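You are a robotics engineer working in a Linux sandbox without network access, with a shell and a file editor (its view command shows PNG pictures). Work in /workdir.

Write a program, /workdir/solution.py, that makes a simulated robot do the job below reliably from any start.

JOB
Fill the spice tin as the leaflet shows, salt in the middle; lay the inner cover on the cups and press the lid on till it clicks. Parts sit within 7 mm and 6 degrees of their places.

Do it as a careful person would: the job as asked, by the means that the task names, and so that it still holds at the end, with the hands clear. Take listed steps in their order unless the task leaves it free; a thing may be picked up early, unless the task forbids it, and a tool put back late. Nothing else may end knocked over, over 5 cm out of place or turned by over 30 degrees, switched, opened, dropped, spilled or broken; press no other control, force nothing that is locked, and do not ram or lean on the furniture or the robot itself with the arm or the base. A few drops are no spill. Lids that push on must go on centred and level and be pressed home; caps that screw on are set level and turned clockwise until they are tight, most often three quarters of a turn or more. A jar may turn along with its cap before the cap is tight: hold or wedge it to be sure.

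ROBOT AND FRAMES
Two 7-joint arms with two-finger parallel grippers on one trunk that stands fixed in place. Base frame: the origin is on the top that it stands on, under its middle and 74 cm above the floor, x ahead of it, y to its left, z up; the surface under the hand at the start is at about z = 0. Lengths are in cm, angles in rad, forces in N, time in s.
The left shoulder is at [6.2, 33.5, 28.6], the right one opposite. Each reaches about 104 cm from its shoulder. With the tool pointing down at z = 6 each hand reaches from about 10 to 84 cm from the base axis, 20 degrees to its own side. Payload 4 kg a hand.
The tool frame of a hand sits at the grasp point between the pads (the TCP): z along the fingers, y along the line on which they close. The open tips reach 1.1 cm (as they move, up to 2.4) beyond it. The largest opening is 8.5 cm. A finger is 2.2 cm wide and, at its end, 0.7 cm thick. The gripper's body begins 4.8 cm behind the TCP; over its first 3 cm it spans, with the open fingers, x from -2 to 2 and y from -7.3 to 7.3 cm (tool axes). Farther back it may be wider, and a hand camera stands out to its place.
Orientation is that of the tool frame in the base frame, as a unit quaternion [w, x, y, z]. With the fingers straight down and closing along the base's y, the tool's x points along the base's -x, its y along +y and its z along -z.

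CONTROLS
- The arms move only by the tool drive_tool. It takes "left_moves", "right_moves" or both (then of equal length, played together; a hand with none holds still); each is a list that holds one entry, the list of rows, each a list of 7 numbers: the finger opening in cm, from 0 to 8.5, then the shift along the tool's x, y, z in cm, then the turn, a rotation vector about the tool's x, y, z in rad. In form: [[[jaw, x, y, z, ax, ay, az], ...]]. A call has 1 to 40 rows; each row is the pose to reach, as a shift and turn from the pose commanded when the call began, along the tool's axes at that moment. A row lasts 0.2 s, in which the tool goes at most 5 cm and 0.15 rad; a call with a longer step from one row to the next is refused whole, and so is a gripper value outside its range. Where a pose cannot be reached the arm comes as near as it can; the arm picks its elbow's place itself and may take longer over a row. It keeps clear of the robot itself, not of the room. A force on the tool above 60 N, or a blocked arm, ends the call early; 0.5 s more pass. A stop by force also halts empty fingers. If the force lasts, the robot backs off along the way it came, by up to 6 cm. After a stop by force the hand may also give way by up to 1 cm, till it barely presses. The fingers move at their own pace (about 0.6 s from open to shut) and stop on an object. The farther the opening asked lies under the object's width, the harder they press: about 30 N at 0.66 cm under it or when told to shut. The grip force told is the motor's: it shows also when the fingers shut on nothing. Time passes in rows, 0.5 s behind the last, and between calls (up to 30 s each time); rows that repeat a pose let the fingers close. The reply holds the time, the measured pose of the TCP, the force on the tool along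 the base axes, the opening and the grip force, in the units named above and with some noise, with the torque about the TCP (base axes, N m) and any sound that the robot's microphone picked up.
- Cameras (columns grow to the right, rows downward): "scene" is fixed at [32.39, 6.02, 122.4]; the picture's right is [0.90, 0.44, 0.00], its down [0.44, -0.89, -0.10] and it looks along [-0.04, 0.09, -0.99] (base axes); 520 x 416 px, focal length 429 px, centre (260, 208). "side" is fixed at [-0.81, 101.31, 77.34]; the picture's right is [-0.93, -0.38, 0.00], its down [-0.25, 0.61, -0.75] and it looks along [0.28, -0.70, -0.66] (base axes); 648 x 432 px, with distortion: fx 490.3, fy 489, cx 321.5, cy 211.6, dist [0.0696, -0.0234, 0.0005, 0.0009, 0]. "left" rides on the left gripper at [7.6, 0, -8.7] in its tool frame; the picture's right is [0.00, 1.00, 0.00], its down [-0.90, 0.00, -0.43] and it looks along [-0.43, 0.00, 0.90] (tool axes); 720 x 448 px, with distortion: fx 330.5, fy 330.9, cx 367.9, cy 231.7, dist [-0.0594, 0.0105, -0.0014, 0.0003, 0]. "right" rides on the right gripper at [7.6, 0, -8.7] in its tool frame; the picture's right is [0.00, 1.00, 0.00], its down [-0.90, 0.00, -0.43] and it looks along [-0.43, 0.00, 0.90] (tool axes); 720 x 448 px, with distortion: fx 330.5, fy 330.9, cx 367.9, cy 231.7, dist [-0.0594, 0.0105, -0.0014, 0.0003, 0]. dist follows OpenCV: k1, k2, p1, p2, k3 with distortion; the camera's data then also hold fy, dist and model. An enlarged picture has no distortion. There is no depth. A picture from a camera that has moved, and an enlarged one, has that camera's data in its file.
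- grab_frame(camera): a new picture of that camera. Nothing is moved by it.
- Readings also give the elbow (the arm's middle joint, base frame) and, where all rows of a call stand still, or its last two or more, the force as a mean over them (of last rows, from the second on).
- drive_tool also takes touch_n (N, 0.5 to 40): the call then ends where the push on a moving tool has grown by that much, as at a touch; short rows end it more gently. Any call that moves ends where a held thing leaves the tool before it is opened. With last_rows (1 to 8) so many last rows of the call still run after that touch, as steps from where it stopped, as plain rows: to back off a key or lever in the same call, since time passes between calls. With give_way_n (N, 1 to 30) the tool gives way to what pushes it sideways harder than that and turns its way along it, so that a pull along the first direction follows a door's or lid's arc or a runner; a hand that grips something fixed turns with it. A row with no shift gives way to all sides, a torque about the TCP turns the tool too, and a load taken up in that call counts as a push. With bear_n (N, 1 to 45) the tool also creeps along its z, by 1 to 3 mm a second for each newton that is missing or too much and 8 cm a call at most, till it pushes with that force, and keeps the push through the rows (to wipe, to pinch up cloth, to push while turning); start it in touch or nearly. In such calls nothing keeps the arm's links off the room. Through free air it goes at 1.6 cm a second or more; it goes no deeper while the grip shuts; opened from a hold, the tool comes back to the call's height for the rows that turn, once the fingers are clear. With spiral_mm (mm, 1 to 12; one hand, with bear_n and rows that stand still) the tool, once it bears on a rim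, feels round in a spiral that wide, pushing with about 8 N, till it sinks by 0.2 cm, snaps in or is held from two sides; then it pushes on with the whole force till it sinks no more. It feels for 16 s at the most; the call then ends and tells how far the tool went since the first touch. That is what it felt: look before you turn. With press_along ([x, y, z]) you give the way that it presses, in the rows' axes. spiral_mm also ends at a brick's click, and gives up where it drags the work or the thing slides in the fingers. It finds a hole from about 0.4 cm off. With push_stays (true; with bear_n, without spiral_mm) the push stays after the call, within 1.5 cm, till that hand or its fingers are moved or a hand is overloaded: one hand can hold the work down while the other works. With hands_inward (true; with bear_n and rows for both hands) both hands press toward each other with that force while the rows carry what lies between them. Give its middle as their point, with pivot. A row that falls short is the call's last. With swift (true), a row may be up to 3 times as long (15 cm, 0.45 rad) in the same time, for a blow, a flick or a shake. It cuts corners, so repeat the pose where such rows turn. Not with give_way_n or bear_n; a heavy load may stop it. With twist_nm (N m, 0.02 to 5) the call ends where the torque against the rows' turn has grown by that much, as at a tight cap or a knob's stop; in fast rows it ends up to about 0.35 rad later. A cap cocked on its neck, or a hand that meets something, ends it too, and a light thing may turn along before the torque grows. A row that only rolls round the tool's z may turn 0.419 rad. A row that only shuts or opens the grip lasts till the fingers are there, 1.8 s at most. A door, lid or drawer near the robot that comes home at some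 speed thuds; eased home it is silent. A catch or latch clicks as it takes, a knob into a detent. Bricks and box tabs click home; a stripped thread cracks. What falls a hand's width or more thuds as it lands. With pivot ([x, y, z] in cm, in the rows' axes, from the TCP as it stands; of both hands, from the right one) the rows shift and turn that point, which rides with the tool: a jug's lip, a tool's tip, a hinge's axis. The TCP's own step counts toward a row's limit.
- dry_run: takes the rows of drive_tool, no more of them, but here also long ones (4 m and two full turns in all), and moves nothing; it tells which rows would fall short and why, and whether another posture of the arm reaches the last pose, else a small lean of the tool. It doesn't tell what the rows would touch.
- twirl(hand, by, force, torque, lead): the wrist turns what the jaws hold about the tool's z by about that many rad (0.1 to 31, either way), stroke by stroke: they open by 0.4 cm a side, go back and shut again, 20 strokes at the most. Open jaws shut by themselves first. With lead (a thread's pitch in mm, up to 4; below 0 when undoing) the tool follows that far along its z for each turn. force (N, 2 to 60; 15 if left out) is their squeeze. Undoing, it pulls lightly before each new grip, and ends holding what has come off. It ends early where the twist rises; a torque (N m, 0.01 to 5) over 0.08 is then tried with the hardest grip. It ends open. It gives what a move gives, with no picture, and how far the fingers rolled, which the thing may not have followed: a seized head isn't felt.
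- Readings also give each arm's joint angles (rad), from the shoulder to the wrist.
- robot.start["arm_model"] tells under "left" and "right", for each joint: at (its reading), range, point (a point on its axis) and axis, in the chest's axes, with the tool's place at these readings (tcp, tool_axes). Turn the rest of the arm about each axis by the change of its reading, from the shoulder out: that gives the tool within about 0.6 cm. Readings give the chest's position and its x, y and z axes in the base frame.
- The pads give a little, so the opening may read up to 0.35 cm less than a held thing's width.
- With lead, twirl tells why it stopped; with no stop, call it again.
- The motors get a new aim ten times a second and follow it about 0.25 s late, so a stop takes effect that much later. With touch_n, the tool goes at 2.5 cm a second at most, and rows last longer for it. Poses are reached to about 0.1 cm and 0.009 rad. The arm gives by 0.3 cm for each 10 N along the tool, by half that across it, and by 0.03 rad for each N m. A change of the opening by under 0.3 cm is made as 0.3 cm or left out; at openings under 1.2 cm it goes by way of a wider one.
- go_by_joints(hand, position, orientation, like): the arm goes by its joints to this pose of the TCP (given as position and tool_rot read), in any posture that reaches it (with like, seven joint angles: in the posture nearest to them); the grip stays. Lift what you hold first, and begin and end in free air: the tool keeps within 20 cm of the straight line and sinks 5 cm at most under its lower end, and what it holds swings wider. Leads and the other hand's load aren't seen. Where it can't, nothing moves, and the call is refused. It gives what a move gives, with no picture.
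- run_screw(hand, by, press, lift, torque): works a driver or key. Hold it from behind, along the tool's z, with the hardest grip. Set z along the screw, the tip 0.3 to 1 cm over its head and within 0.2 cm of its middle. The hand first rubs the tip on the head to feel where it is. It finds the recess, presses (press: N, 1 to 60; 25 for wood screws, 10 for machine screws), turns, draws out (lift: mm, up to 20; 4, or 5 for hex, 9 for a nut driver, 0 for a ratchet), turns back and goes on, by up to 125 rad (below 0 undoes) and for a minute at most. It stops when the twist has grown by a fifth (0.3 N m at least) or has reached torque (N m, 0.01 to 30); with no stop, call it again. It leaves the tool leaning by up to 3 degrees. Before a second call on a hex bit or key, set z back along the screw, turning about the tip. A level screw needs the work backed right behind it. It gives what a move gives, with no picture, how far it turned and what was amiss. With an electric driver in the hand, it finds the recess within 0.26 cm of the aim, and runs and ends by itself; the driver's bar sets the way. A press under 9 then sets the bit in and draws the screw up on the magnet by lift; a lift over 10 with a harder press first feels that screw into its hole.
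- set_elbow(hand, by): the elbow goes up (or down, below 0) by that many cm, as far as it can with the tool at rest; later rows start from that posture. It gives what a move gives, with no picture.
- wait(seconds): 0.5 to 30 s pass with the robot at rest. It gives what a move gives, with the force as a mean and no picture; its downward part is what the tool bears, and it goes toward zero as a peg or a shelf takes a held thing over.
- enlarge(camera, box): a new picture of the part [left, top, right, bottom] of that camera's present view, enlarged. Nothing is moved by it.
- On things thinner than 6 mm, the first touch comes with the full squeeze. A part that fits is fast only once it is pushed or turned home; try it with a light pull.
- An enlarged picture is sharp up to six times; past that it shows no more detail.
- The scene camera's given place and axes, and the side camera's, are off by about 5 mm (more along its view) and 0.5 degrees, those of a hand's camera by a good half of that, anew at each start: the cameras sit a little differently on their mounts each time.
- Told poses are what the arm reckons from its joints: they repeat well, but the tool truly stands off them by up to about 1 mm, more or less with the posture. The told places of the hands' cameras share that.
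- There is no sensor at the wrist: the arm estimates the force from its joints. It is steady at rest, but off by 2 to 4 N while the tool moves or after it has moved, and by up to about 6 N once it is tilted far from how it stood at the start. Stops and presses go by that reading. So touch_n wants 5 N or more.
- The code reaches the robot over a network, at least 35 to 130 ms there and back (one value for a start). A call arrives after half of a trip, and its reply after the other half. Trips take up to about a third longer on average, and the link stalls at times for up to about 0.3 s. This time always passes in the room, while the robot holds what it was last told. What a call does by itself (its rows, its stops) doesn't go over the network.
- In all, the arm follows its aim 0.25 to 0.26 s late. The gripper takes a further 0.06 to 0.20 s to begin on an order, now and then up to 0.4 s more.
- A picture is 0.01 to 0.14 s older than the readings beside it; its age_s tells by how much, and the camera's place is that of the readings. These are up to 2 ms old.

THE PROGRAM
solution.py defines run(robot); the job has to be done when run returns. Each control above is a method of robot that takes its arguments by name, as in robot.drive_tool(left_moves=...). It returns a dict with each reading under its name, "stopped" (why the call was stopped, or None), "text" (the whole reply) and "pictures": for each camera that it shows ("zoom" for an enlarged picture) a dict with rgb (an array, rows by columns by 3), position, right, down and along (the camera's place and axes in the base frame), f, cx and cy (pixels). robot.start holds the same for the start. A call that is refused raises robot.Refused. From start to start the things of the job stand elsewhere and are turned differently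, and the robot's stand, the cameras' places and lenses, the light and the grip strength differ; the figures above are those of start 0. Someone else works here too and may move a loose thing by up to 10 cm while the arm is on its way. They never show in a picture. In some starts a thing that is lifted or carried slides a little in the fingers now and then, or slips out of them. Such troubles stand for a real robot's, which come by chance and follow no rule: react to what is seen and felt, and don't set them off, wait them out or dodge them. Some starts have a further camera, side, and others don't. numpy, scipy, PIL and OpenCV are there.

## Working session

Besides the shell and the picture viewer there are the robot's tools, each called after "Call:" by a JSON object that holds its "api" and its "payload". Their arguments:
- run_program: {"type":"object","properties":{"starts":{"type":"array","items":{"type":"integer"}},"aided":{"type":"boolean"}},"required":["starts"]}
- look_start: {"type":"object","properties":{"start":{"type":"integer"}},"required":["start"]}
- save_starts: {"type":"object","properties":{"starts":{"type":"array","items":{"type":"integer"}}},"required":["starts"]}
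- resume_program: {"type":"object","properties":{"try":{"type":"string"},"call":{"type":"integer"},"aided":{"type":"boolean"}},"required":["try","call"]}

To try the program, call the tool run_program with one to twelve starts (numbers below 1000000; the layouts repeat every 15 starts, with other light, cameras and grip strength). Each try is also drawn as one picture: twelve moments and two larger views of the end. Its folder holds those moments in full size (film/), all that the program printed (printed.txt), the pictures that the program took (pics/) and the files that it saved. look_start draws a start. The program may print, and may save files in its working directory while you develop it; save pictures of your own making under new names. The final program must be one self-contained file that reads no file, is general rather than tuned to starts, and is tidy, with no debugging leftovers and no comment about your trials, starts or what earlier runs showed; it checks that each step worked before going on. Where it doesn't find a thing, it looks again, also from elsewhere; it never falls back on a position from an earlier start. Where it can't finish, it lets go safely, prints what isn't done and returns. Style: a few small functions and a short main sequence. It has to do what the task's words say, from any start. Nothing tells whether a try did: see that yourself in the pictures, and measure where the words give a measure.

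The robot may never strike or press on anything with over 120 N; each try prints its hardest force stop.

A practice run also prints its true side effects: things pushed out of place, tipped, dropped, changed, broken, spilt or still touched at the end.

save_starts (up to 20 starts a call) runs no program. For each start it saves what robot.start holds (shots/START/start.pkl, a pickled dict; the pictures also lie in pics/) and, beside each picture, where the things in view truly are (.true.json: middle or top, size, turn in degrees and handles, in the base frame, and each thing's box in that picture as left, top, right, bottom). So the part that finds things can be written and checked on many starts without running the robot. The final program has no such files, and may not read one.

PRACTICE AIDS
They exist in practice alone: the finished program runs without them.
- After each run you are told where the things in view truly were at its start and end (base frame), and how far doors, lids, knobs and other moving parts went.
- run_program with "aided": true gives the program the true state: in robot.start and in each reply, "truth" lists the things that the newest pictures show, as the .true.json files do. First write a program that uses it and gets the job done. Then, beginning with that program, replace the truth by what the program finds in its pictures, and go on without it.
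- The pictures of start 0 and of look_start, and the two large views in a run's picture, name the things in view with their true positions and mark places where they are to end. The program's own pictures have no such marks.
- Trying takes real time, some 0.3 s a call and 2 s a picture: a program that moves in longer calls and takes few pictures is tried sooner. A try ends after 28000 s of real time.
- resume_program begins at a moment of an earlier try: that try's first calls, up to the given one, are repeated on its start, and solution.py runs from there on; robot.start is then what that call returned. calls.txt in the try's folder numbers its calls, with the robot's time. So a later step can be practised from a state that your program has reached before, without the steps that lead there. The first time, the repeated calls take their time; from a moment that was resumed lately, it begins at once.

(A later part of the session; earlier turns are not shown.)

```bash
cd /workdir; ls; ls runs; wc -l dev/main.py dev/wrap.py; sed -n 1,400p dev/main.py
```

```text
dev
pics
runs
shots
solution.py
start0
002_start0
003_start0
004_start0
005_start0
006_start5
007_start0
008_start1
008_start11
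008_start2
008_start3
008_start4
008_start5
009_start11
009_start2
009_start3
009_start7
009_start8
009_start9
010_start0
012_start0
012_start5
  762 dev/main.py
   57 dev/wrap.py
  819 total
"""Fill the spice tin as the leaflet shows, lay the inner cover on the cups and press the lid home.

Lengths are in cm and angles in rad. A pose is [x, y, z, heading, lean]: the place of the TCP, the
way that the camera side of the hand faces, and how far the wrist leans toward that side.
"""
import itertools
from collections import namedtuple
from contextlib import suppress

import cv2
import numpy as np
from scipy.ndimage import gaussian_filter1d
from scipy.optimize import least_squares
from scipy.spatial.transform import Rotation

RING = ["coriander", "chilli", "turmeric", "cumin", "fennel", "mustard"]  # clockwise, chilli at the back
CUPS = RING + ["salt"]
COLOURS = {"coriander": (153, 131, 90), "chilli": (117, 49, 43), "turmeric": (178, 126, 52),
           "cumin": (107, 71, 50), "fennel": (91, 112, 55), "mustard": (42, 39, 37), "salt": (183, 180, 170)}

# Outer size, the round edge that the cameras measure, where the pads hold it, its height in the tin.
Shape = namedtuple("Shape", "radius height edge_radius edge_z hold_z hold_width seat_z")
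CUP = Shape(2.85, 4.5, 2.71, 4.5, 3.9, 5.7, 0.4)
TIN = Shape(9.15, 7.4, 8.99, 7.4, None, None, None)
COVER = Shape(8.7, 1.9, 8.68, 0.2, 1.4, 1.85, 4.9)
LID = Shape(9.6, 3.8, 9.27, 1.55, 3.0, 2.75, 6.35)
SHAPES = {**dict.fromkeys(CUPS, CUP), "tin": TIN, "cover": COVER, "lid": LID}
LEAFLET_HALF_WIDTH, LEAFLET_DEPTH, LEAFLET_HEIGHT = 21.0, 19.3, 26.5

RING_RADIUS = 6.0
CRUISE, INSPECT, PARK = 14.5, 17.0, 20.0  # heights of the TCP; at CRUISE a load clears the tin's rim
CUP_RELEASE = 7.1  # height of the TCP at which the finger tips are just above the other cups' rims
PAD, TIPS, WRIST = 1.4, 2.35, 31.0  # from the TCP on to the pads' hold and the shut tips, and back to the wrist
UPPER_ARM, FOREARM = 42.0, 31.4
LEANS = np.array([0, 0.2, 0.35, 0.5, 0.6, -0.2, -0.35])
ATTEMPTS = 8


class Trouble(Exception):
    """A step did not work out."""


# ---------------------------------------------------------------- geometry

def unit(a):
    return np.stack([np.cos(a), np.sin(a)], -1)


def angle(v):
    return np.arctan2(v[..., 1], v[..., 0])


def norm(v):
    return np.linalg.norm(v, axis=-1)


def wrap(a):
    return (a + np.pi) % (2 * np.pi) - np.pi


def turns(count):
    return np.arange(count) * 2 * np.pi / count


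def lattice(*ticks):
    return np.stack(np.meshgrid(*ticks, indexing="ij"), -1)


def join(xy, *rest):
    """Append coordinates to points, broadcasting them."""
    return np.stack(np.broadcast_arrays(xy[..., 0], xy[..., 1], *rest), -1).astype(float)


def shortfall(value, wanted):
    return np.maximum(wanted - value, 0)


def axes(poses):
    """The tool's axes, as the columns of a matrix for each pose."""
    angles = join(poses[..., 3:], np.pi).reshape(-1, 3)
    return Rotation.from_euler("ZYX", angles).as_matrix().reshape(poses.shape[:-1] + (3, 3))


def at_height(poses, z):
    return join(poses, z, poses[..., 3], poses[..., 4])


def above(poses):
    return at_height(poses, np.maximum(poses[..., 2], CRUISE))


def holding(shape, xy, foot, heading, lean):
    """Poses that hold a thing which stands at xy with its foot at that height."""
    tcp = xy + PAD * np.sin(lean)[..., None] * unit(heading)
    return join(tcp, foot + shape.hold_z + PAD * np.cos(lean), heading, lean)


def gap_to_cylinder(points, xy, radius, top):
    return np.hypot(np.maximum(norm(points[..., :2] - xy) - radius, 0), np.maximum(points[..., 2] - top, 0))


# ---------------------------------------------------------------- vision

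def sample(pic, xy, z):
    """Log colours that a picture shows at a 2-D array of points; NaN outside the picture."""
    ray = join(xy, z) - pic["position"]
    depth = np.maximum(ray @ pic["along"], 1e-3)
    x, y = ray @ pic["right"] / depth, ray @ pic["down"] / depth
    k1, k2, p1, p2, k3 = pic.get("dist", np.zeros(5))
    r2 = np.minimum(x * x + y * y, 4)
    gain = 1 + r2 * (k1 + r2 * (k2 + r2 * k3))
    u = pic["f"] * (x * gain + 2 * p1 * x * y + p2 * (r2 + 2 * x * x)) + pic["cx"]
    v = pic.get("fy", pic["f"]) * (y * gain + 2 * p2 * x * y + p1 * (r2 + 2 * y * y)) + pic["cy"]
    return cv2.remap(np.log(pic["rgb"] + np.float32(20)), u.astype(np.float32), v.astype(np.float32),
                     cv2.INTER_LINEAR, borderValue=(np.nan,) * 3)


def view_grid(pic, cell):
    """Points that cover the part of the table that a picture shows."""
    height = pic["position"][2]
    ticks = np.arange(-min(1.3 * height, 75), min(1.3 * height, 75), cell)
    return (pic["position"] - height / pic["along"][2] * pic["along"])[:2] + lattice(ticks, ticks)


def slopes(pic, grid, z):
    """Gradients, as complex numbers, of blueness, greenness and brightness in a level plane."""
    red, green, blue = cv2.split(cv2.GaussianBlur(sample(pic, grid, z), (0, 0), 0.8))
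    along_x, along_y = np.gradient([blue - red, green - red, 0.2 * (red + green + blue)], axis=(1, 2))
    return np.nan_to_num(along_x + 1j * along_y)


def ring_scores(pic, grid, shape):
    """How far round each grid point an edge of this shape runs, and how far it is bluer outside."""
    def correlate(field, kernel):
        return sum(cv2.filter2D(np.float32(part(field)), -1, np.float32(part(kernel))) for part in (np.real, np.imag))
    cell = grid[1, 0, 0] - grid[0, 0, 0]
    reach = int(shape.edge_radius / cell) + 2
    offsets = lattice(*[np.arange(-reach, reach + 1) * cell] * 2)
    ring = np.maximum(1.2 * cell - np.abs(norm(offsets) - shape.edge_radius), 0)
    ring, outward = ring / ring.sum(), np.exp(1j * angle(offsets))
    slope = slopes(pic, grid, shape.edge_z)
    roundness = correlate((slope ** 2).sum(0) / ((np.abs(slope) ** 2).sum(0) + 0.04 ** 2), ring * outward ** 2)
    return roundness, correlate(slope[0] / np.hypot(np.abs(slope[0]), 0.06), ring * outward)


def spice_at(pic, xy, z):
    """The spice whose colour fills the cup at a place, or None."""
    def tone(colour):
        return np.r_[np.diff(colour), 0.25 * np.mean(colour)]
    colours = sample(pic, xy + np.linspace(0.5, 2.1, 5)[:, None, None] * unit(turns(24)), z).reshape(-1, 3)
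    seen = tone(colours[np.argsort(colours.sum(1))][40:108].mean(0))
    misfit = {name: norm(seen - tone(np.log(np.add(colour, 20)))) for name, colour in COLOURS.items()}
    name = min(misfit, key=misfit.get)
    return name if misfit[name] < 0.25 else None


def identify(pic, shape, xy):
    """Name the round thing at a place. Only the lid has a black middle."""
    if shape is CUP:
        return spice_at(pic, xy, CUP.edge_z)
    middle, around = np.median(sample(pic, xy + [[[0.6]], [[4.5]]] * unit(turns(24)), shape.edge_z)[..., 1], axis=1)
    names = {LID: "lid"} if middle < min(around - 0.4, np.log(110)) else {TIN: "tin", COVER: "cover"}
    return names.get(shape)


def detect(pic, tin=None):
    """Names and rough places of the things on the blue table and of cups in the tin, clearest last."""
    grid, found = view_grid(pic, 0.25), []
    for shape, needed in ((CUP, 0.68), (TIN, 0.55), (COVER, 0.55), (LID, 0.55)):
        roundness, bluer = ring_scores(pic, grid, shape)
        if shape is CUP and tin is not None:
            bluer[norm(grid - tin) < TIN.radius - CUP.radius + 0.5] = 1
        score = np.minimum(roundness, bluer)
        peaks = (score > needed) & (score == cv2.dilate(score, np.ones((25, 25))))
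        found += [(s, identify(pic, shape, xy), xy) for s, xy in zip(score[peaks], grid[peaks])]
    return [(name, xy) for _, name, xy in sorted(found, key=lambda f: f[0]) if name]


def edge_strength(pic, shape, xy, z, spokes, radii):
    """Along spokes round a place: the bright line of a thin rim, or the step at a disc's edge."""
    colours = sample(pic, xy + spokes[:, None] * radii[:, None], z)
    blur = max(0.05, norm(np.r_[xy, z] - pic["position"]) / pic["f"]) / (radii[1] - radii[0])
    if shape in (CUP, TIN):
        strength = -blur ** 2 * gaussian_filter1d(colours.min(-1), blur, order=2, mode="nearest")
    else:
        strength = 0.4 * blur * norm(gaussian_filter1d(colours, blur, axis=1, order=1, mode="nearest"))
    return np.nan_to_num(strength)


def fit_circle(pic, shape, xy, z):
    """Centre and radius of the shape's edge near a place, at height z, and the share of it that shows."""
    spokes, step, radius = unit(turns(120)), 0.025, shape.edge_radius
    each = np.arange(len(spokes))
    for reach in (0.9, 0.15):
        radii = radius + np.arange(-2 * reach - 0.4, 2 * reach + 0.4, step)
        strength = edge_strength(pic, shape, xy, z, spokes, radii)
        votes = np.tanh(strength / 0.06)
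        shifts = reach * lattice(*[np.linspace(-1, 1, 21)] * 2, np.linspace(-0.4, 0.4, 9)).reshape(-1, 3)
        ahead = shifts[:, :2] @ spokes.T
        meets = ahead + np.sqrt((radius + shifts[:, 2:]) ** 2 - norm(shifts[:, :2])[:, None] ** 2 + ahead ** 2)
        best = votes[each, np.rint((meets - radii[0]) / step).astype(int)].sum(1).argmax()
        peak = np.where(np.abs(radii - meets[best, :, None]) < 0.1, strength, -np.inf).argmax(1)
        points, weights = xy + spokes * radii[peak, None], votes[each, peak].clip(0)
        xy, radius = xy + shifts[best, :2], radius + shifts[best, 2]
    fit = least_squares(lambda c: weights * (norm(points - c[:2]) - c[2]), np.r_[xy, radius], loss="cauchy", f_scale=0.03).x
    return fit[:2], fit[2], np.mean(weights * (np.abs(norm(points - fit[:2]) - fit[2]) < 0.05))


def measure(pic, shape, xy, foot=0.0, needed=0.35):
    """The exact place of a level thing near xy with its foot at that height, or None if it is not there."""
    centre, radius, share = fit_circle(pic, shape, xy, foot + shape.edge_z)
    return centre if share > needed and abs(radius - shape.edge_radius) < 0.2 else None


def find_leaflet(pics):
    """The middle of the leaflet's lower edge and the way from there to its back, as [x, y, angle]."""
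    across, up = np.linspace(-0.9, 0.9, 12), np.linspace(0.05, 0.7, 6)
    outline = np.array([(u, 0, 0, -1) for u in across] + [(side, v, side, 0) for side in (-1, 1) for v in up])
    slant = np.hypot(LEAFLET_DEPTH, LEAFLET_HEIGHT)

    def whiteness(pic, poses, margin):
        u = outline[:, :1] * LEAFLET_HALF_WIDTH + margin * outline[:, 2:3]
        v = outline[:, 1:2] + margin * outline[:, 3:] / slant
        xy = poses[:, None, :2] + u * unit(poses[:, 2:] + np.pi / 2) + v * LEAFLET_DEPTH * unit(poses[:, 2:])
        return sample(pic, xy, np.maximum(v[:, 0], 0) * LEAFLET_HEIGHT).min(-1)

    polar = lattice(np.arange(-2, 2, 0.05), np.arange(21, 85, 3), np.arange(-1, 1.1, 0.17)).reshape(-1, 3)
    poses = join(polar[:, 1:2] * unit(polar[:, 0]), polar[:, 0] + polar[:, 2])
    for margin in (3, 1.6, 0.9, 0.6):
        score = sum(np.nansum(np.tanh(3 * (whiteness(pic, poses, -margin) - whiteness(pic, poses, margin))), 1) for pic in pics)
        poses = poses[np.argsort(-score)[:100]]
        best = poses[0]
        poses = (poses[:, None] + margin * lattice(*[np.linspace(-1, 1, 5)] * 3).reshape(-1, 3) * [0.8, 0.8, 0.04]).reshape(-1, 3)
    return best


def square_to_table(pic, way):
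    """The direction along the table's edges that is nearest to a given one."""
    slope = slopes(pic, view_grid(pic, 0.5), 0)[0]
    offsets = wrap(4 * (np.angle(slope) - way)) / 4
    votes, bounds = np.histogram(offsets, 180, (-np.pi / 4, np.pi / 4), weights=np.abs(slope) ** 2)
    votes = gaussian_filter1d(votes, 2, mode="wrap") * (np.abs(bounds[1:]) < 0.3)
    return way + bounds[votes.argmax():][:2].mean()


# ---------------------------------------------------------------- the room and the hands

class Room:
    """The robot's last readings, and where the things were last seen."""

    def __init__(self, robot):
        self.robot, self.readings, self.clicked = robot, dict(robot.start), False
        self.hands = [Hand(self, "right"), Hand(self, "left")]
        pics = [robot.start["pictures"][camera] for camera in ("scene", "right", "left")]
        self.leaflet = find_leaflet(pics)
        self.back = square_to_table(pics[0], self.leaflet[2])
        self.at, self.lost, self.free_spots = {}, set(SHAPES), None
        for pic in pics:
            self.note(pic)

    def call(self, control, **arguments):
        try:
            reply = getattr(self.robot, control)(**arguments)
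        except self.robot.Refused as refusal:
            raise Trouble(f"{control} was refused: {refusal}") from refusal
        self.readings.update(reply)
        self.clicked |= any(line.startswith("heard") and ("snap" in line or "click" in line) for line in reply["text"].splitlines())
        return reply

    def note(self, pic):
        """Keep track of what a picture shows, leaving out the leaflet's drawings and what is held."""
        seen = {}
        for name, xy in detect(pic, self.at.get("tin")):
            sight = np.linspace(pic["position"], np.r_[xy, SHAPES[name].edge_z], 60)
            if self.gap_to_leaflet(sight).min() > 0 and all(hand.load != name for hand in self.hands):
                seen[name] = xy
        for name in sorted(seen, key="tin".__ne__):
            if name in self.lost or norm(seen[name] - self.at[name]) > 2:
                self.put(name, seen[name])
        return seen

    def put(self, name, xy):
        if name == "tin":
            for inside in filter(self.in_tin, self.at):
                self.at[inside] = self.at[inside] + xy - self.at["tin"]
        self.at[name] = xy
        self.lost.discard(name)

    def in_tin(self, name):
        return name != "tin" and "tin" in self.at and norm(self.at[name] - self.at["tin"]) < TIN.radius - 1

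    def slot(self, name):
        """The way from the tin's middle to a thing's place in the leaflet."""
        return RING_RADIUS * unit(self.back + (1 - RING.index(name)) * np.pi / 3) if name in RING else np.zeros(2)

    def seat(self, name):
        """A thing's place in the tin; that of a cup gives way a little to the other cups."""
        spots = self.slot(name) + lattice(*[np.linspace(-0.4, 0.4, 33)] * 2).reshape(-1, 2)
        cost = norm(spots - self.slot(name)) ** 2 + 50 * shortfall(RING_RADIUS, norm(spots)) ** 2
        for other in filter(self.in_tin, CUPS if name in CUPS else []):
            if other != name:
                cost += 10 * shortfall(norm(self.at["tin"] + spots - self.at[other]), RING_RADIUS) ** 2
        return self.at["tin"] + spots[cost.argmin()]

    def gap_to_leaflet(self, points):
        offset, z = points[..., :2] - self.leaflet[:2], points[..., 2]
        behind, aside = offset @ unit(self.leaflet[2]), offset @ unit(self.leaflet[2] + np.pi / 2)
        over_face = (z * LEAFLET_DEPTH - behind * LEAFLET_HEIGHT) / np.hypot(LEAFLET_DEPTH, LEAFLET_HEIGHT)
        return np.max([over_face, np.abs(aside) - LEAFLET_HALF_WIDTH, z - LEAFLET_HEIGHT], 0)

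    def gap_to_fixtures(self, points):
        """Distance to the leaflet, the wall behind it, the robot's mast and its arms' pedestals."""
        wall = LEAFLET_DEPTH + 3 - (points[..., :2] - self.leaflet[:2]) @ unit(self.leaflet[2])
        posts = [((0, 0), 5, 10), ((-5, 0), 4, 11), ((0, 0), 3, 200)] + [(h.shoulder[:2], 5, 34) for h in self.hands]
        return np.min([wall, self.gap_to_leaflet(points)] + [gap_to_cylinder(points, *post) for post in posts], 0)

    def gap_to_things(self, points, but):
        return np.min([gap_to_cylinder(points, xy, *SHAPES[name][:2]) for name, xy in self.at.items() if name not in but], 0)


class Hand:
    """One arm with its gripper and camera."""

    def __init__(self, room, side):
        self.room, self.side = room, side
        self.shoulder = np.add(room.robot.start["arm_model"][side]["point"][0][:2] + [0], room.readings["chest position"])
        self.jaw, self.camera_shift, self.parked = 8.5, np.zeros(3), False
        self.load = self.load_offset = None

    def read(self, key):
        return np.array(self.room.readings[f"{self.side}_{key}"])

    def rotation(self):
        return Rotation.from_quat(np.roll(self.read("tool_rot"), -1))

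    def pose(self):
        return np.r_[self.read("position"), self.rotation().as_euler("ZYX")[:2]]

    def lean(self):
        return LEANS[np.abs(LEANS - self.pose()[4]).argmin()]

    def other(self):
        return next(hand for hand in self.room.hands if hand is not self)

    def picture(self):
        pic = self.room.call("grab_frame", camera=self.side)["pictures"][self.side]
        return {**pic, "position": pic["position"] + self.rotation().apply(self.camera_shift)}

    def wrist(self, poses):
        return poses[..., :3] - WRIST * axes(poses)[..., 2] - self.shoulder

    def twist(self, poses):
        return wrap(poses[..., 3] - angle(self.wrist(poses)))

    def slack(self, poses):
        """About how many cm the arm is from its limits, from turning over its elbow, and from the mast."""
        wrist = self.wrist(poses)
        span, out = norm(wrist), norm(wrist[..., :2])
        spread = np.arccos(np.clip((UPPER_ARM ** 2 + span ** 2 - FOREARM ** 2) / (2 * UPPER_ARM * span), -1, 1))
        nearest = np.clip(-wrist[..., :2] @ self.shoulder[:2] / out ** 2, 0, 1)[..., None] * wrist[..., :2]
        return np.min([span - 25.3, 72 - span, 10 * (2.75 - np.abs(self.twist(poses))), 10 * (2.7 - np.abs(angle(wrist))),
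                       40 * (np.arctan2(out, wrist[..., 2]) - spread), norm(self.shoulder[:2] + nearest) - 8.5], 0)

    def clearance(self, poses, jaw, but=None):
        """Room round the hand and its load, taken as balls; the loose things count if `but` is given."""
        half = [(0.7, jaw / 2 + 0.35, 1.4, 0.6), (-0.7, jaw / 2 + 0.35, 1.4, 0.6), (0, jaw / 2 + 1, -1.5, 1.3),
                (0, 5.3, -5.5, 2.2), (5, 2.5, -17, 3)]
        balls = np.array(half + [(x, -y, z, r) for x, y, z, r in half] +
                         [(0, 0, -8, 4), (8.3, 0, -10, 2.5), (0, 0, -16, 4.7), (0, 0, -23, 4.7), (0, 0, -WRIST, 4.7)])
        points = poses[..., None, :3] + np.einsum("...ij,bj->...bi", axes(poses), balls[:, :3])
        gap = self.room.gap_to_fixtures(points)
        if but is not None:
            gap = np.minimum(gap, self.room.gap_to_things(points, but))
        gap = (gap - balls[:, 3]).min(-1)
        if self.load:
            shape = SHAPES[self.load]
            edge = join(poses[..., None, :2] + shape.radius * unit(turns(12)), poses[..., 2:3] - shape.hold_z - PAD)
            gap = np.minimum(gap, self.room.gap_to_fixtures(edge).min(-1) - 0.5)
        return gap

    def strain(self, poses, jaw, but=None):
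        """A cost for working at each pose; infinite where the hand can't be there or above it."""
        slack = np.minimum(self.slack(poses), self.slack(above(poses)))
        gap = np.minimum(self.clearance(poses, jaw, but), self.clearance(above(poses), jaw))
        cost = 2 * shortfall(gap, 3) + shortfall(slack, 3) + 0.5 * np.abs(self.twist(poses)) + 12 * np.abs(poses[..., 4])
        return np.where((slack > 0) & (gap > 0.2), cost + 0.03 * norm(self.wrist(poses)), np.inf)

    def route(self, goal):
        """A path to above the goal: an arc round the shoulder, bent to keep clear of everything."""
        ends = above(np.array([self.pose(), goal]))
        wrists = self.wrist(ends)
        t = np.linspace(0, 1, 25)[:, None]
        arc = np.c_[1 - t, t] @ np.c_[angle(wrists), norm(wrists[:, :2]), ends[:, 2], self.twist(ends), ends[:, 4]]
        bends, best, random = np.c_[3 * t * (1 - t) ** 2, 3 * t ** 2 * (1 - t)], np.zeros((2, 5)), np.random.default_rng(0)
        for spread in (1, 0.6, 0.3, 0.15):
            tries = best + np.linspace(0, spread, 150)[:, None, None] * random.normal(size=(150, 2, 5)) * [0, 25, 12, 2, 0]
            azimuth, out, z, twist, lean = np.moveaxis(arc + bends @ tries, -1, 0)
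            tcp = self.shoulder[:2] + out[..., None] * unit(azimuth) - WRIST * np.sin(lean)[..., None] * unit(azimuth + twist)
            paths = above(join(tcp, z, azimuth + twist, lean))
            gap = np.minimum(self.clearance(paths, self.jaw), norm(tcp - self.other().pose()[:2]) - 16)
```

```bash
cd /workdir; sed -n 400,800p dev/main.py; cat dev/wrap.py
```

```text
            gap = np.minimum(self.clearance(paths, self.jaw), norm(tcp - self.other().pose()[:2]) - 16)
            cost = norm(np.diff(paths, axis=1) * [1, 1, 2, 5, 0]).sum(1)
            cost += (shortfall(gap, 5) ** 2 + 30 * shortfall(gap, 1) + 10 * shortfall(self.slack(paths), 1) ** 2).sum(1)
            choice = cost.argmin()
            best = tries[choice]
        return paths[choice] if gap[choice].min() > min(0.2, gap[choice, 0] - 0.1) else None

    def rows(self, path):
        back = self.rotation().inv()
        turn = (back * Rotation.from_matrix(axes(path))).as_rotvec()
        return np.c_[np.full(len(path), self.jaw), back.apply(path[:, :3] - self.read("position")), turn].tolist()

    def drive(self, rows, **options):
        """Play rows and tell whether they were stopped; a load that has left the fingers is Trouble."""
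        stopped = self.room.call("drive_tool", **{f"{self.side}_moves": [rows]}, **options)["stopped"]
        if self.load and (self.read("grip_width") < SHAPES[self.load].hold_width - 0.5 or "left the tool" in (stopped or "")):
            name, self.load = self.load, None
            self.room.at[name] = self.pose()[:2]
            self.room.lost.add(name)
            raise Trouble(f"the {name} is not in the fingers")
        return bool(stopped)

    def set_jaw(self, jaw):
        self.jaw = jaw
        self.drive([[jaw, 0, 0, 0, 0, 0, 0]] * 3)

    def follow(self, path, pace, **options):
        """Go through poses at so many cm a row, easing in and out; tell whether the last was reached."""
        path = np.vstack([self.pose(), path])
        path[:, 3] = np.unwrap(path[:, 3])
        steps = np.diff(path, axis=0)
        rows_to = np.r_[0, np.cumsum(np.maximum(norm(steps[:, :3]) / pace, norm(steps[:, 3:]) / 0.12) + 1e-6)]
        calls = int(np.ceil(max(rows_to[-1] / 36, norm(steps[:, 3:]).sum() / 2.6)))
        speed = np.r_[0.3, 0.7, np.ones(int(rows_to[-1] / calls)), 0.7, 0.3]
        self.parked = False
        for call in range(calls):
            marks = (call + np.cumsum(speed) / speed.sum()) * rows_to[-1] / calls
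            if self.drive(self.rows(np.stack([np.interp(marks, rows_to, part) for part in path.T], 1)), **options):
                return False
        return norm(self.pose()[:3] - path[-1, :3]) < 1.2

    def move(self, path, pace, **options):
        if not self.follow(path, pace, **options):
            raise Trouble(f"the {self.side} hand did not get where it was sent")

    def rise(self):
        if self.pose()[2] < CRUISE - 0.5:
            self.move(above(self.pose()), 2)

    def travel(self, poses, costs):
        """Go above the cheapest pose that the arm can get to, and return that pose."""
        self.rise()
        poses, costs = poses.reshape(-1, 5), costs.ravel()
        for goal in poses[np.argsort(costs)[:min(12, np.isfinite(costs).sum())]]:
            path = self.route(goal)
            rows = path is not None and self.rows(np.vstack([path, goal]))
            if rows and "every row is in reach" in self.room.call("dry_run", **{f"{self.side}_moves": [rows]})["text"]:
                self.move(path, 3.5)
                return goal
        raise Trouble(f"the {self.side} hand finds no way")

    def go_above(self, poses, costs):
        self.other().park()
        return self.travel(poses, costs)

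    def park(self):
        """Stand off to the side, away from the tin and the other arm."""
        if not self.parked:
            azimuth, out = lattice(np.arange(-2.6, 2.6, 0.1), [28, 36]).reshape(-1, 2).T
            poses = join(self.shoulder[:2] + out[:, None] * unit(azimuth), PARK, azimuth, 0)
            away = np.minimum(norm(poses[:, :2] - self.room.at.get("tin", self.room.leaflet[:2])), 50)
            away += np.minimum(norm(poses[:, :2] - self.other().shoulder[:2]), 70)
            cramped = shortfall(self.clearance(poses, self.jaw), 6)
            self.travel(poses, self.strain(poses, self.jaw) + 3 * np.abs(azimuth) + 3 * cramped - 0.5 * away)
            self.parked = True


# ---------------------------------------------------------------- looking

def find(room, name):
    """Make sure that a thing's place is known, looking for it from ever farther off where it was."""
    azimuth, out = lattice(np.arange(-2.6, 2.6, 0.15), np.arange(30, 66, 7)).reshape(-1, 2).T
    last, visited = room.at.get(name, room.at.get("tin", np.array([30, 0]))), []
    while name in room.lost:
        options = []
        for hand in room.hands:
            poses = join(hand.shoulder[:2] + out[:, None] * unit(azimuth), PARK, azimuth, 0)
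            costs = hand.strain(poses, 8.5) + norm(poses[:, :2] - last)
            costs[np.any([norm(poses[:, :2] - xy) < 15 for xy in visited] + [norm(poses[:, :2] - last) > 55], 0)] = np.inf
            options.append((hand, poses, costs))
        hand, poses, costs = min(options, key=lambda option: option[2].min())
        if np.isinf(costs.min()):
            raise Trouble(f"the {name} is nowhere to be seen")
        visited.append(poses[costs.argmin(), :2])
        hand.jaw = 8.5
        with suppress(Trouble):
            hand.go_above(poses, costs)
        room.note(room.call("grab_frame", camera="scene")["pictures"]["scene"])
        room.note(hand.picture())


def locate(room, pic, name):
    """Measure a thing on the table exactly; it is Trouble if it is no longer where it was."""
    was = room.at[name]
    guess = room.note(pic).get(name)
    xy = measure(pic, SHAPES[name], was if guess is None else guess)
    if xy is None or (name in CUPS and spice_at(pic, xy, CUP.edge_z) != name):
        room.lost.add(name)
        raise Trouble(f"the {name} is not where it was")
    room.put(name, xy)
    if norm(xy - was) > 2.2:
        raise Trouble(f"the {name} has moved")
    return xy


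def look_into_tin(hand, twist=0.0):
    """A picture of the whole tin from above its middle."""
    find(hand.room, "tin")
    poses = join(hand.room.at["tin"], INSPECT, turns(24), 0)
    hand.jaw = 8.5
    hand.go_above(poses, hand.strain(poses, 8.5) + 5 * np.abs(hand.twist(poses) - twist))
    return hand.picture()


def calibrate(hand):
    """Work out how the camera sits on the hand, from two looks at the tin from opposite sides."""
    rims, frames = [], []
    for twist in (np.pi / 2, -np.pi / 2):
        pic = look_into_tin(hand, twist)
        centre, radius, _ = fit_circle(pic, TIN, locate(hand.room, pic, "tin"), TIN.edge_z)
        rims.append(pic["position"] + (np.r_[centre, TIN.edge_z] - pic["position"]) * TIN.edge_radius / radius)
        frames.append(hand.rotation().as_matrix())
    system = np.vstack([(frames[0] - frames[1])[:2], (frames[0] + frames[1])[2] / 2])
    shift = np.linalg.solve(system, np.r_[(rims[1] - rims[0])[:2], TIN.edge_z - np.mean(rims, 0)[2]])
    if norm(shift) > 1.2:
        raise Trouble("the two looks at the tin disagree")
    hand.camera_shift += shift


def inspect(hand, name):
    """Measure the tin and what lies in it, and tell whether the named thing does."""
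    room, pic = hand.room, look_into_tin(hand)
    if name != "lid" or measure(pic, LID, room.at["tin"], LID.seat_z) is None:
        locate(room, pic, "tin")
    for other in filter(room.in_tin, CUPS) if name in CUPS else [name]:
        shape = SHAPES[other]
        xy = measure(pic, shape, room.at[other if shape is CUP else "tin"], shape.seat_z, 0.5)
        if xy is not None and (shape is not CUP or spice_at(pic, xy, CUP.seat_z + CUP.edge_z) == other):
            room.put(other, xy)
        elif other == name and room.in_tin(name):
            room.lost.add(name)
    return room.in_tin(name) and name not in room.lost


def locate_load(hand, pic):
    """Where the held thing is; it is Trouble if it has slid in the fingers since it was gripped."""
    expected = hand.pose()[:3] + hand.rotation().apply(hand.load_offset)
    xy = measure(pic, SHAPES[hand.load], expected[:2], expected[2])
    if xy is None or norm(xy - expected[:2]) > 0.25:
        raise Trouble(f"the {hand.load} has slid in the fingers")
    return xy


# ---------------------------------------------------------------- handling

def seat_poses(room, name, lean):
    """Poses that set a thing into the tin; beside a ring cup the fingers fit only along the wall."""
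    headings = angle(room.slot(name)) + turns(2) if name in RING else turns(24)
    poses = holding(SHAPES[name], room.at["tin"] + room.slot(name), SHAPES[name].seat_z, headings, lean)
    return at_height(poses, CUP_RELEASE) if name in CUPS else poses


def delivers(hand, name, lean):
    """Whether the hand can set the thing into the tin when it holds it with that lean."""
    poses = seat_poses(hand.room, name, lean)
    return (lean == 0 or name not in CUPS) and np.isfinite(hand.strain(poses, SHAPES[name].hold_width)).any()


def choose_grip(room, name):
    """The better hand for a thing, with its grip poses and their costs."""
    shape, options = SHAPES[name], []
    poses = holding(shape, room.at[name], 0, turns(24), LEANS[:, None])
    for hand in room.hands:
        detour = np.array([0 if delivers(hand, name, lean) else 15 for lean in LEANS])
        options.append((hand, poses, hand.strain(poses, shape.hold_width + 1.8, [name]) + detour[:, None]))
    return min(options, key=lambda option: option[2].min())


def pick_up(hand, name, poses, costs):
    room, shape = hand.room, SHAPES[name]
    hand.jaw = shape.hold_width + 1.8
    heading, lean = hand.go_above(poses, costs)[3:]
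    for height in (3.5, 0):
        pose = holding(shape, locate(room, hand.picture(), name), height, heading, lean)
        if not hand.follow(np.array([at_height(pose, pose[2] + 1.5), pose]), 1.5, touch_n=8) and hand.pose()[2] > pose[2] + 0.3:
            raise Trouble(f"something is in the way of the grip on the {name}")
    hand.load = name
    hand.set_jaw(shape.hold_width - 1)
    xy = measure(hand.picture(), shape, room.at[name])
    if xy is None or norm(xy - room.at[name]) > 0.5 or hand.read("grip_width") > shape.hold_width + 0.4:
        let_go(hand, room.at[name])
        raise Trouble(f"the grip on the {name} is not right")
    hand.load_offset = hand.rotation().inv().apply(np.r_[xy, 0] - hand.pose()[:3])
    hand.rise()


def let_go(hand, xy):
    name, hand.load = hand.load, None
    hand.set_jaw(SHAPES[name].hold_width + 0.55)
    hand.room.put(name, xy)
    hand.rise()


def set_down(hand):
    """Put the load on a free spot of the table from which a hand can take it into the tin."""
    room, name, shape = hand.room, hand.load, SHAPES[hand.load]
    spots = room.free_spots
    free = np.minimum(room.gap_to_things(join(spots, 0), [name]), room.gap_to_fixtures(join(spots, 0))) - shape.radius
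    onward = [other.slack(holding(shape, spots, 0, angle(spots - other.shoulder[:2]), 0))
              for other in room.hands if delivers(other, name, 0)]
    costs = 0.2 * norm(spots - hand.pose()[:2]) + 2 * shortfall(free, 6) + 3 * shortfall(np.max(onward or [0], 0), 3)
    poses = holding(shape, spots[free > 1.5, None], 0, turns(12), hand.lean())
    pose = hand.go_above(poses, hand.strain(poses, shape.hold_width + 1, [name]) + costs[free > 1.5, None])
    hand.move(at_height(pose, pose[2] + 2.5), 2)
    hand.follow(at_height(pose, pose[2] - 0.5), 0.25, touch_n=6)
    let_go(hand, pose[:2])


def set_into_tin(hand):
    """Lower the load to its seat and let go of it there."""
    room, name = hand.room, hand.load
    poses = seat_poses(room, name, hand.lean())
    pose = hand.go_above(poses, hand.strain(poses, hand.jaw))
    pic = hand.picture()
    load = locate_load(hand, pic)
    if name in CUPS:
        locate(room, pic, "tin")
    elif norm(room.at["tin"] - room.note(pic).get("tin", room.at["tin"])) > 2:
        raise Trouble("the tin has moved")
    seat = room.seat(name)
    pose[:2] = hand.pose()[:2] + seat - load
    over_rim = hand.pose()[2] - (hand.pose()[:3] + hand.rotation().apply(hand.load_offset))[2] + TIN.height + 0.5
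    if name in CUPS:
        off_wall = pose - np.r_[0.05 * room.slot(name), 0, 0, 0]
        hand.move(np.array([at_height(off_wall, over_rim), at_height(off_wall, over_rim - 1.5), at_height(pose, over_rim - 2)]), 0.5, touch_n=7)
        hand.move(at_height(pose, over_rim - 2.2), 0.1)
        hand.follow(pose, 0.3, touch_n=7)
    else:
        hand.move(at_height(pose, over_rim + 0.3), 1)
        hand.move(at_height(pose, over_rim), 0.1)
        hand.follow(at_height(pose, pose[2] - 0.6), 0.25, touch_n=6)
    if hand.pose()[2] > pose[2] + 0.35:
        raise Trouble(f"the {name} caught on its way in")
    let_go(hand, seat)


def slide_cup(room, name):
    """Shift a cup on the tin's floor toward its seat, with the finger tips spread just inside its rim."""
    start, goal, tin = room.at[name], room.seat(name), room.at["tin"]
    if norm(goal - start) > 3 and norm(start - tin) > 1.5:
        goal = tin
    headings = angle(max(start - tin, goal - tin, key=norm)) + turns(2)
    poses = join(start, CUP.seat_z + CUP.height - 0.6 + TIPS, headings, 0)
    hand = min(room.hands, key=lambda h: h.strain(poses, 3.6).min() + 5 * h.parked)
    hand.jaw = 1.5
    pose = hand.go_above(poses, hand.strain(poses, 3.6))
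    hand.move(at_height(pose, pose[2] + 2), 2)
    hand.move(pose, 0.3, touch_n=7)
    hand.set_jaw(3.5)
    hand.follow(np.r_[goal, pose[2:]], 0.2, touch_n=8)
    room.put(name, hand.pose()[:2])
    hand.set_jaw(2.0)
    hand.rise()
    return hand


def put_in(room, name):
    """Bring a thing to its place in the tin, from wherever it is, until the camera shows it there."""
    hand = min(room.hands, key=lambda h: h.parked)
    for _ in range(6):
        if name not in CUPS and (name in room.lost or room.in_tin(name)) and inspect(hand, name):
            return
        find(room, name)
        if not room.in_tin(name):
            hand, poses, costs = choose_grip(room, name)
            if name not in CUPS:
                inspect(hand, name)
            pick_up(hand, name, poses, costs)
            (set_into_tin if delivers(hand, name, hand.lean()) else set_down)(hand)
        elif inspect(hand, name):
            if norm(room.at[name] - room.seat(name)) < (0.25 if name in RING else 0.5):
                return
            hand = slide_cup(room, name)
    raise Trouble(f"the {name} does not stay in its place")


def press_lid(room):
    """Push on the lid's knob with shut fingers, harder each time, until it clicks."""
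    hand = min(room.hands, key=lambda h: h.parked)
    poses = join(room.at["lid"], LID.seat_z + LID.height + TIPS, turns(24), 0)
    hand.jaw = 0
    pose = hand.go_above(poses, hand.strain(poses, 0))
    for force in (22, 32, 40):
        hand.move(at_height(pose, pose[2] + 0.5), 0.5)
        hand.follow(at_height(pose, pose[2] - 2.5), 0.15, touch_n=force)
        if room.clicked:
            break
    hand.rise()
    if not (inspect(hand, "lid") and room.clicked):
        raise Trouble("the lid has not clicked home")


# ---------------------------------------------------------------- the job

def free_hands(room):
    """Set down what is held and lift the hands clear."""
    for hand in room.hands:
        with suppress(Trouble):
            if hand.load:
                set_down(hand)
        with suppress(Trouble):
            hand.rise()


def persist(room, step, *arguments):
    """Do a step; after a mishap, get the hands free and begin it again from what is seen then."""
    for _ in range(ATTEMPTS):
        try:
            return step(*arguments)
        except Trouble as trouble:
            reason = trouble
            free_hands(room)
    raise reason


def survey(room):
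    """Find every thing, and the stretch of table between them."""
    for hand in room.hands:
        hand.park()
    room.note(room.call("grab_frame", camera="scene")["pictures"]["scene"])
    for name in sorted(SHAPES, key="tin".__ne__):
        find(room, name)
    pairs = np.array(list(itertools.combinations(room.at.values(), 2)))
    room.free_spots = np.unique(np.linspace(pairs[:, 0], pairs[:, 1], 12).reshape(-1, 2).round(), axis=0)


def run(robot):
    room = Room(robot)
    to_do = CUPS + ["cover", "lid", "pressing the lid home"]
    try:
        persist(room, survey, room)
        for hand in room.hands:
            persist(room, calibrate, hand)
        for name in CUPS + ["cover", "lid"]:
            room.clicked = False
            persist(room, put_in, room, name)
            to_do.remove(name)
        persist(room, press_lid, room)
    except Trouble as trouble:
        print(f"Not done: {', '.join(to_do)} ({trouble}).")
    for hand in room.hands:
        with suppress(Trouble):
            hand.park()


# ---------------------------------------------------------------- development wrapper
import pickle as _pickle, traceback as _tb, sys as _sys
_TRUE = {"spice tin": "tin", "inner cover": "cover", "window lid": "lid", "mustard seed cup": "mustard", **{n + " cup": n for n in CUPS}}
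_L = dict(txt=[], pics=[], truth={}, clock=0, events=[])
np.set_printoptions(suppress=True, precision=2)
def _log(*a): _L["txt"].append(f"{_L['clock']:6.1f} " + " ".join(map(str, a)))
def _where():
    f, names = _sys._getframe(), []
    while f:
        if f.f_code.co_name in ("find", "calibrate", "inspect", "pick_up", "let_go", "set_down", "set_into_tin", "slide_cup", "press_lid", "park", "survey", "free_hands"): names.append(f.f_code.co_name)
        f = f.f_back
    return "<".join(names)
_call = Room.call
def _logged_call(self, control, **kw):
    r = _call(self, control, **kw); _L["room"] = self
    _L["clock"] = r.get("clock", _L["clock"]); _L["n"] = _L.get("n", 0) + 1
    for t in r.get("truth", []):
        if t["name"] in _TRUE: _L["truth"][_TRUE[t["name"]]] = t
    if control == "drive_tool":
        h = self.hands["left_moves" in kw]
        extra = [l[:110] for l in r["text"].split("\n") if not l.startswith(("clock", "left", "right", "chest"))]
        _log(f"#{_L['n']}", _where(), h.side, h.pose(), "w", h.read("grip_width"), "F", h.read("wrist_force"), "q", h.read("joint angles").round(1), extra or "")
    elif control == "dry_run":
        if "every row" not in r["text"]: _log("DRY", _where(), r["text"][:260]); _L["events"].append("dry")
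    elif control == "grab_frame":
        p = dict(r["pictures"][kw["camera"]]); p["rgb"] = cv2.imencode(".jpg", p["rgb"][..., ::-1], [1, 95])[1]
        _L["pics"].append(dict(label=_where(), cam=kw["camera"], pic=p, truth=dict(_L["truth"]), clock=_L["clock"], shift={h.side: h.rotation().apply(h.camera_shift) for h in self.hands}))
        _log(f"#{_L['n']} pic", len(_L["pics"]) - 1, kw["camera"], _where())
    return r
Room.call = _logged_call
_fit = fit_circle
def fit_circle(pic, shape, xy, z):
    c, r, q = _fit(pic, shape, xy, z)
    near = [(norm(np.array(t["centre"][:2]) - c), n) for n, t in _L["truth"].items() if SHAPES[n] is shape]
    n = min(near)[1] if near else "?"
    _log("   FIT", _where(), n, c, f"dr {r - shape.edge_radius:.2f} q {q:.2f} moved {norm(c - xy):.2f} err", c - _L["truth"][n]["centre"][:2] if near else "")
    return c, r, q
_init = Trouble.__init__
def _trouble(self, *a):
    _init(self, *a); _log("TROUBLE", _where(), *a); _L["events"].append(f"{_L['clock']:.0f}s {a[0]}")
Trouble.__init__ = _trouble
_put_in, _slide, _cal = put_in, slide_cup, calibrate
def put_in(room, name):
    _put_in(room, name); T = _L["truth"]
    _log("PLACED", name, "seen", room.at[name] - room.at["tin"] - room.slot(name), "true", np.subtract(T[name]["centre"], T["tin"]["centre"])[:2] - room.slot(name) if name in T and "tin" in T else "")
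def slide_cup(room, name):
    _log("SLIDE", name, room.at[name] - room.seat(name)); _L["events"].append(f"slide {name} {norm(room.at[name] - room.seat(name)):.2f}"); return _slide(room, name)
def calibrate(hand):
    _cal(hand); _log("CAL", hand.side, hand.camera_shift)
_run = run
def run(robot):
    try: _run(robot)
    except Exception: _log(_tb.format_exc()); print(_tb.format_exc()[-700:])
    open("log.txt", "w").write("\n".join(_L["txt"]) + "\n"); _pickle.dump(_L["pics"], open("pics.pkl", "wb"))
    print("events:", [e for e in _L["events"] if e != "dry"], "dry", _L["events"].count("dry"))
```

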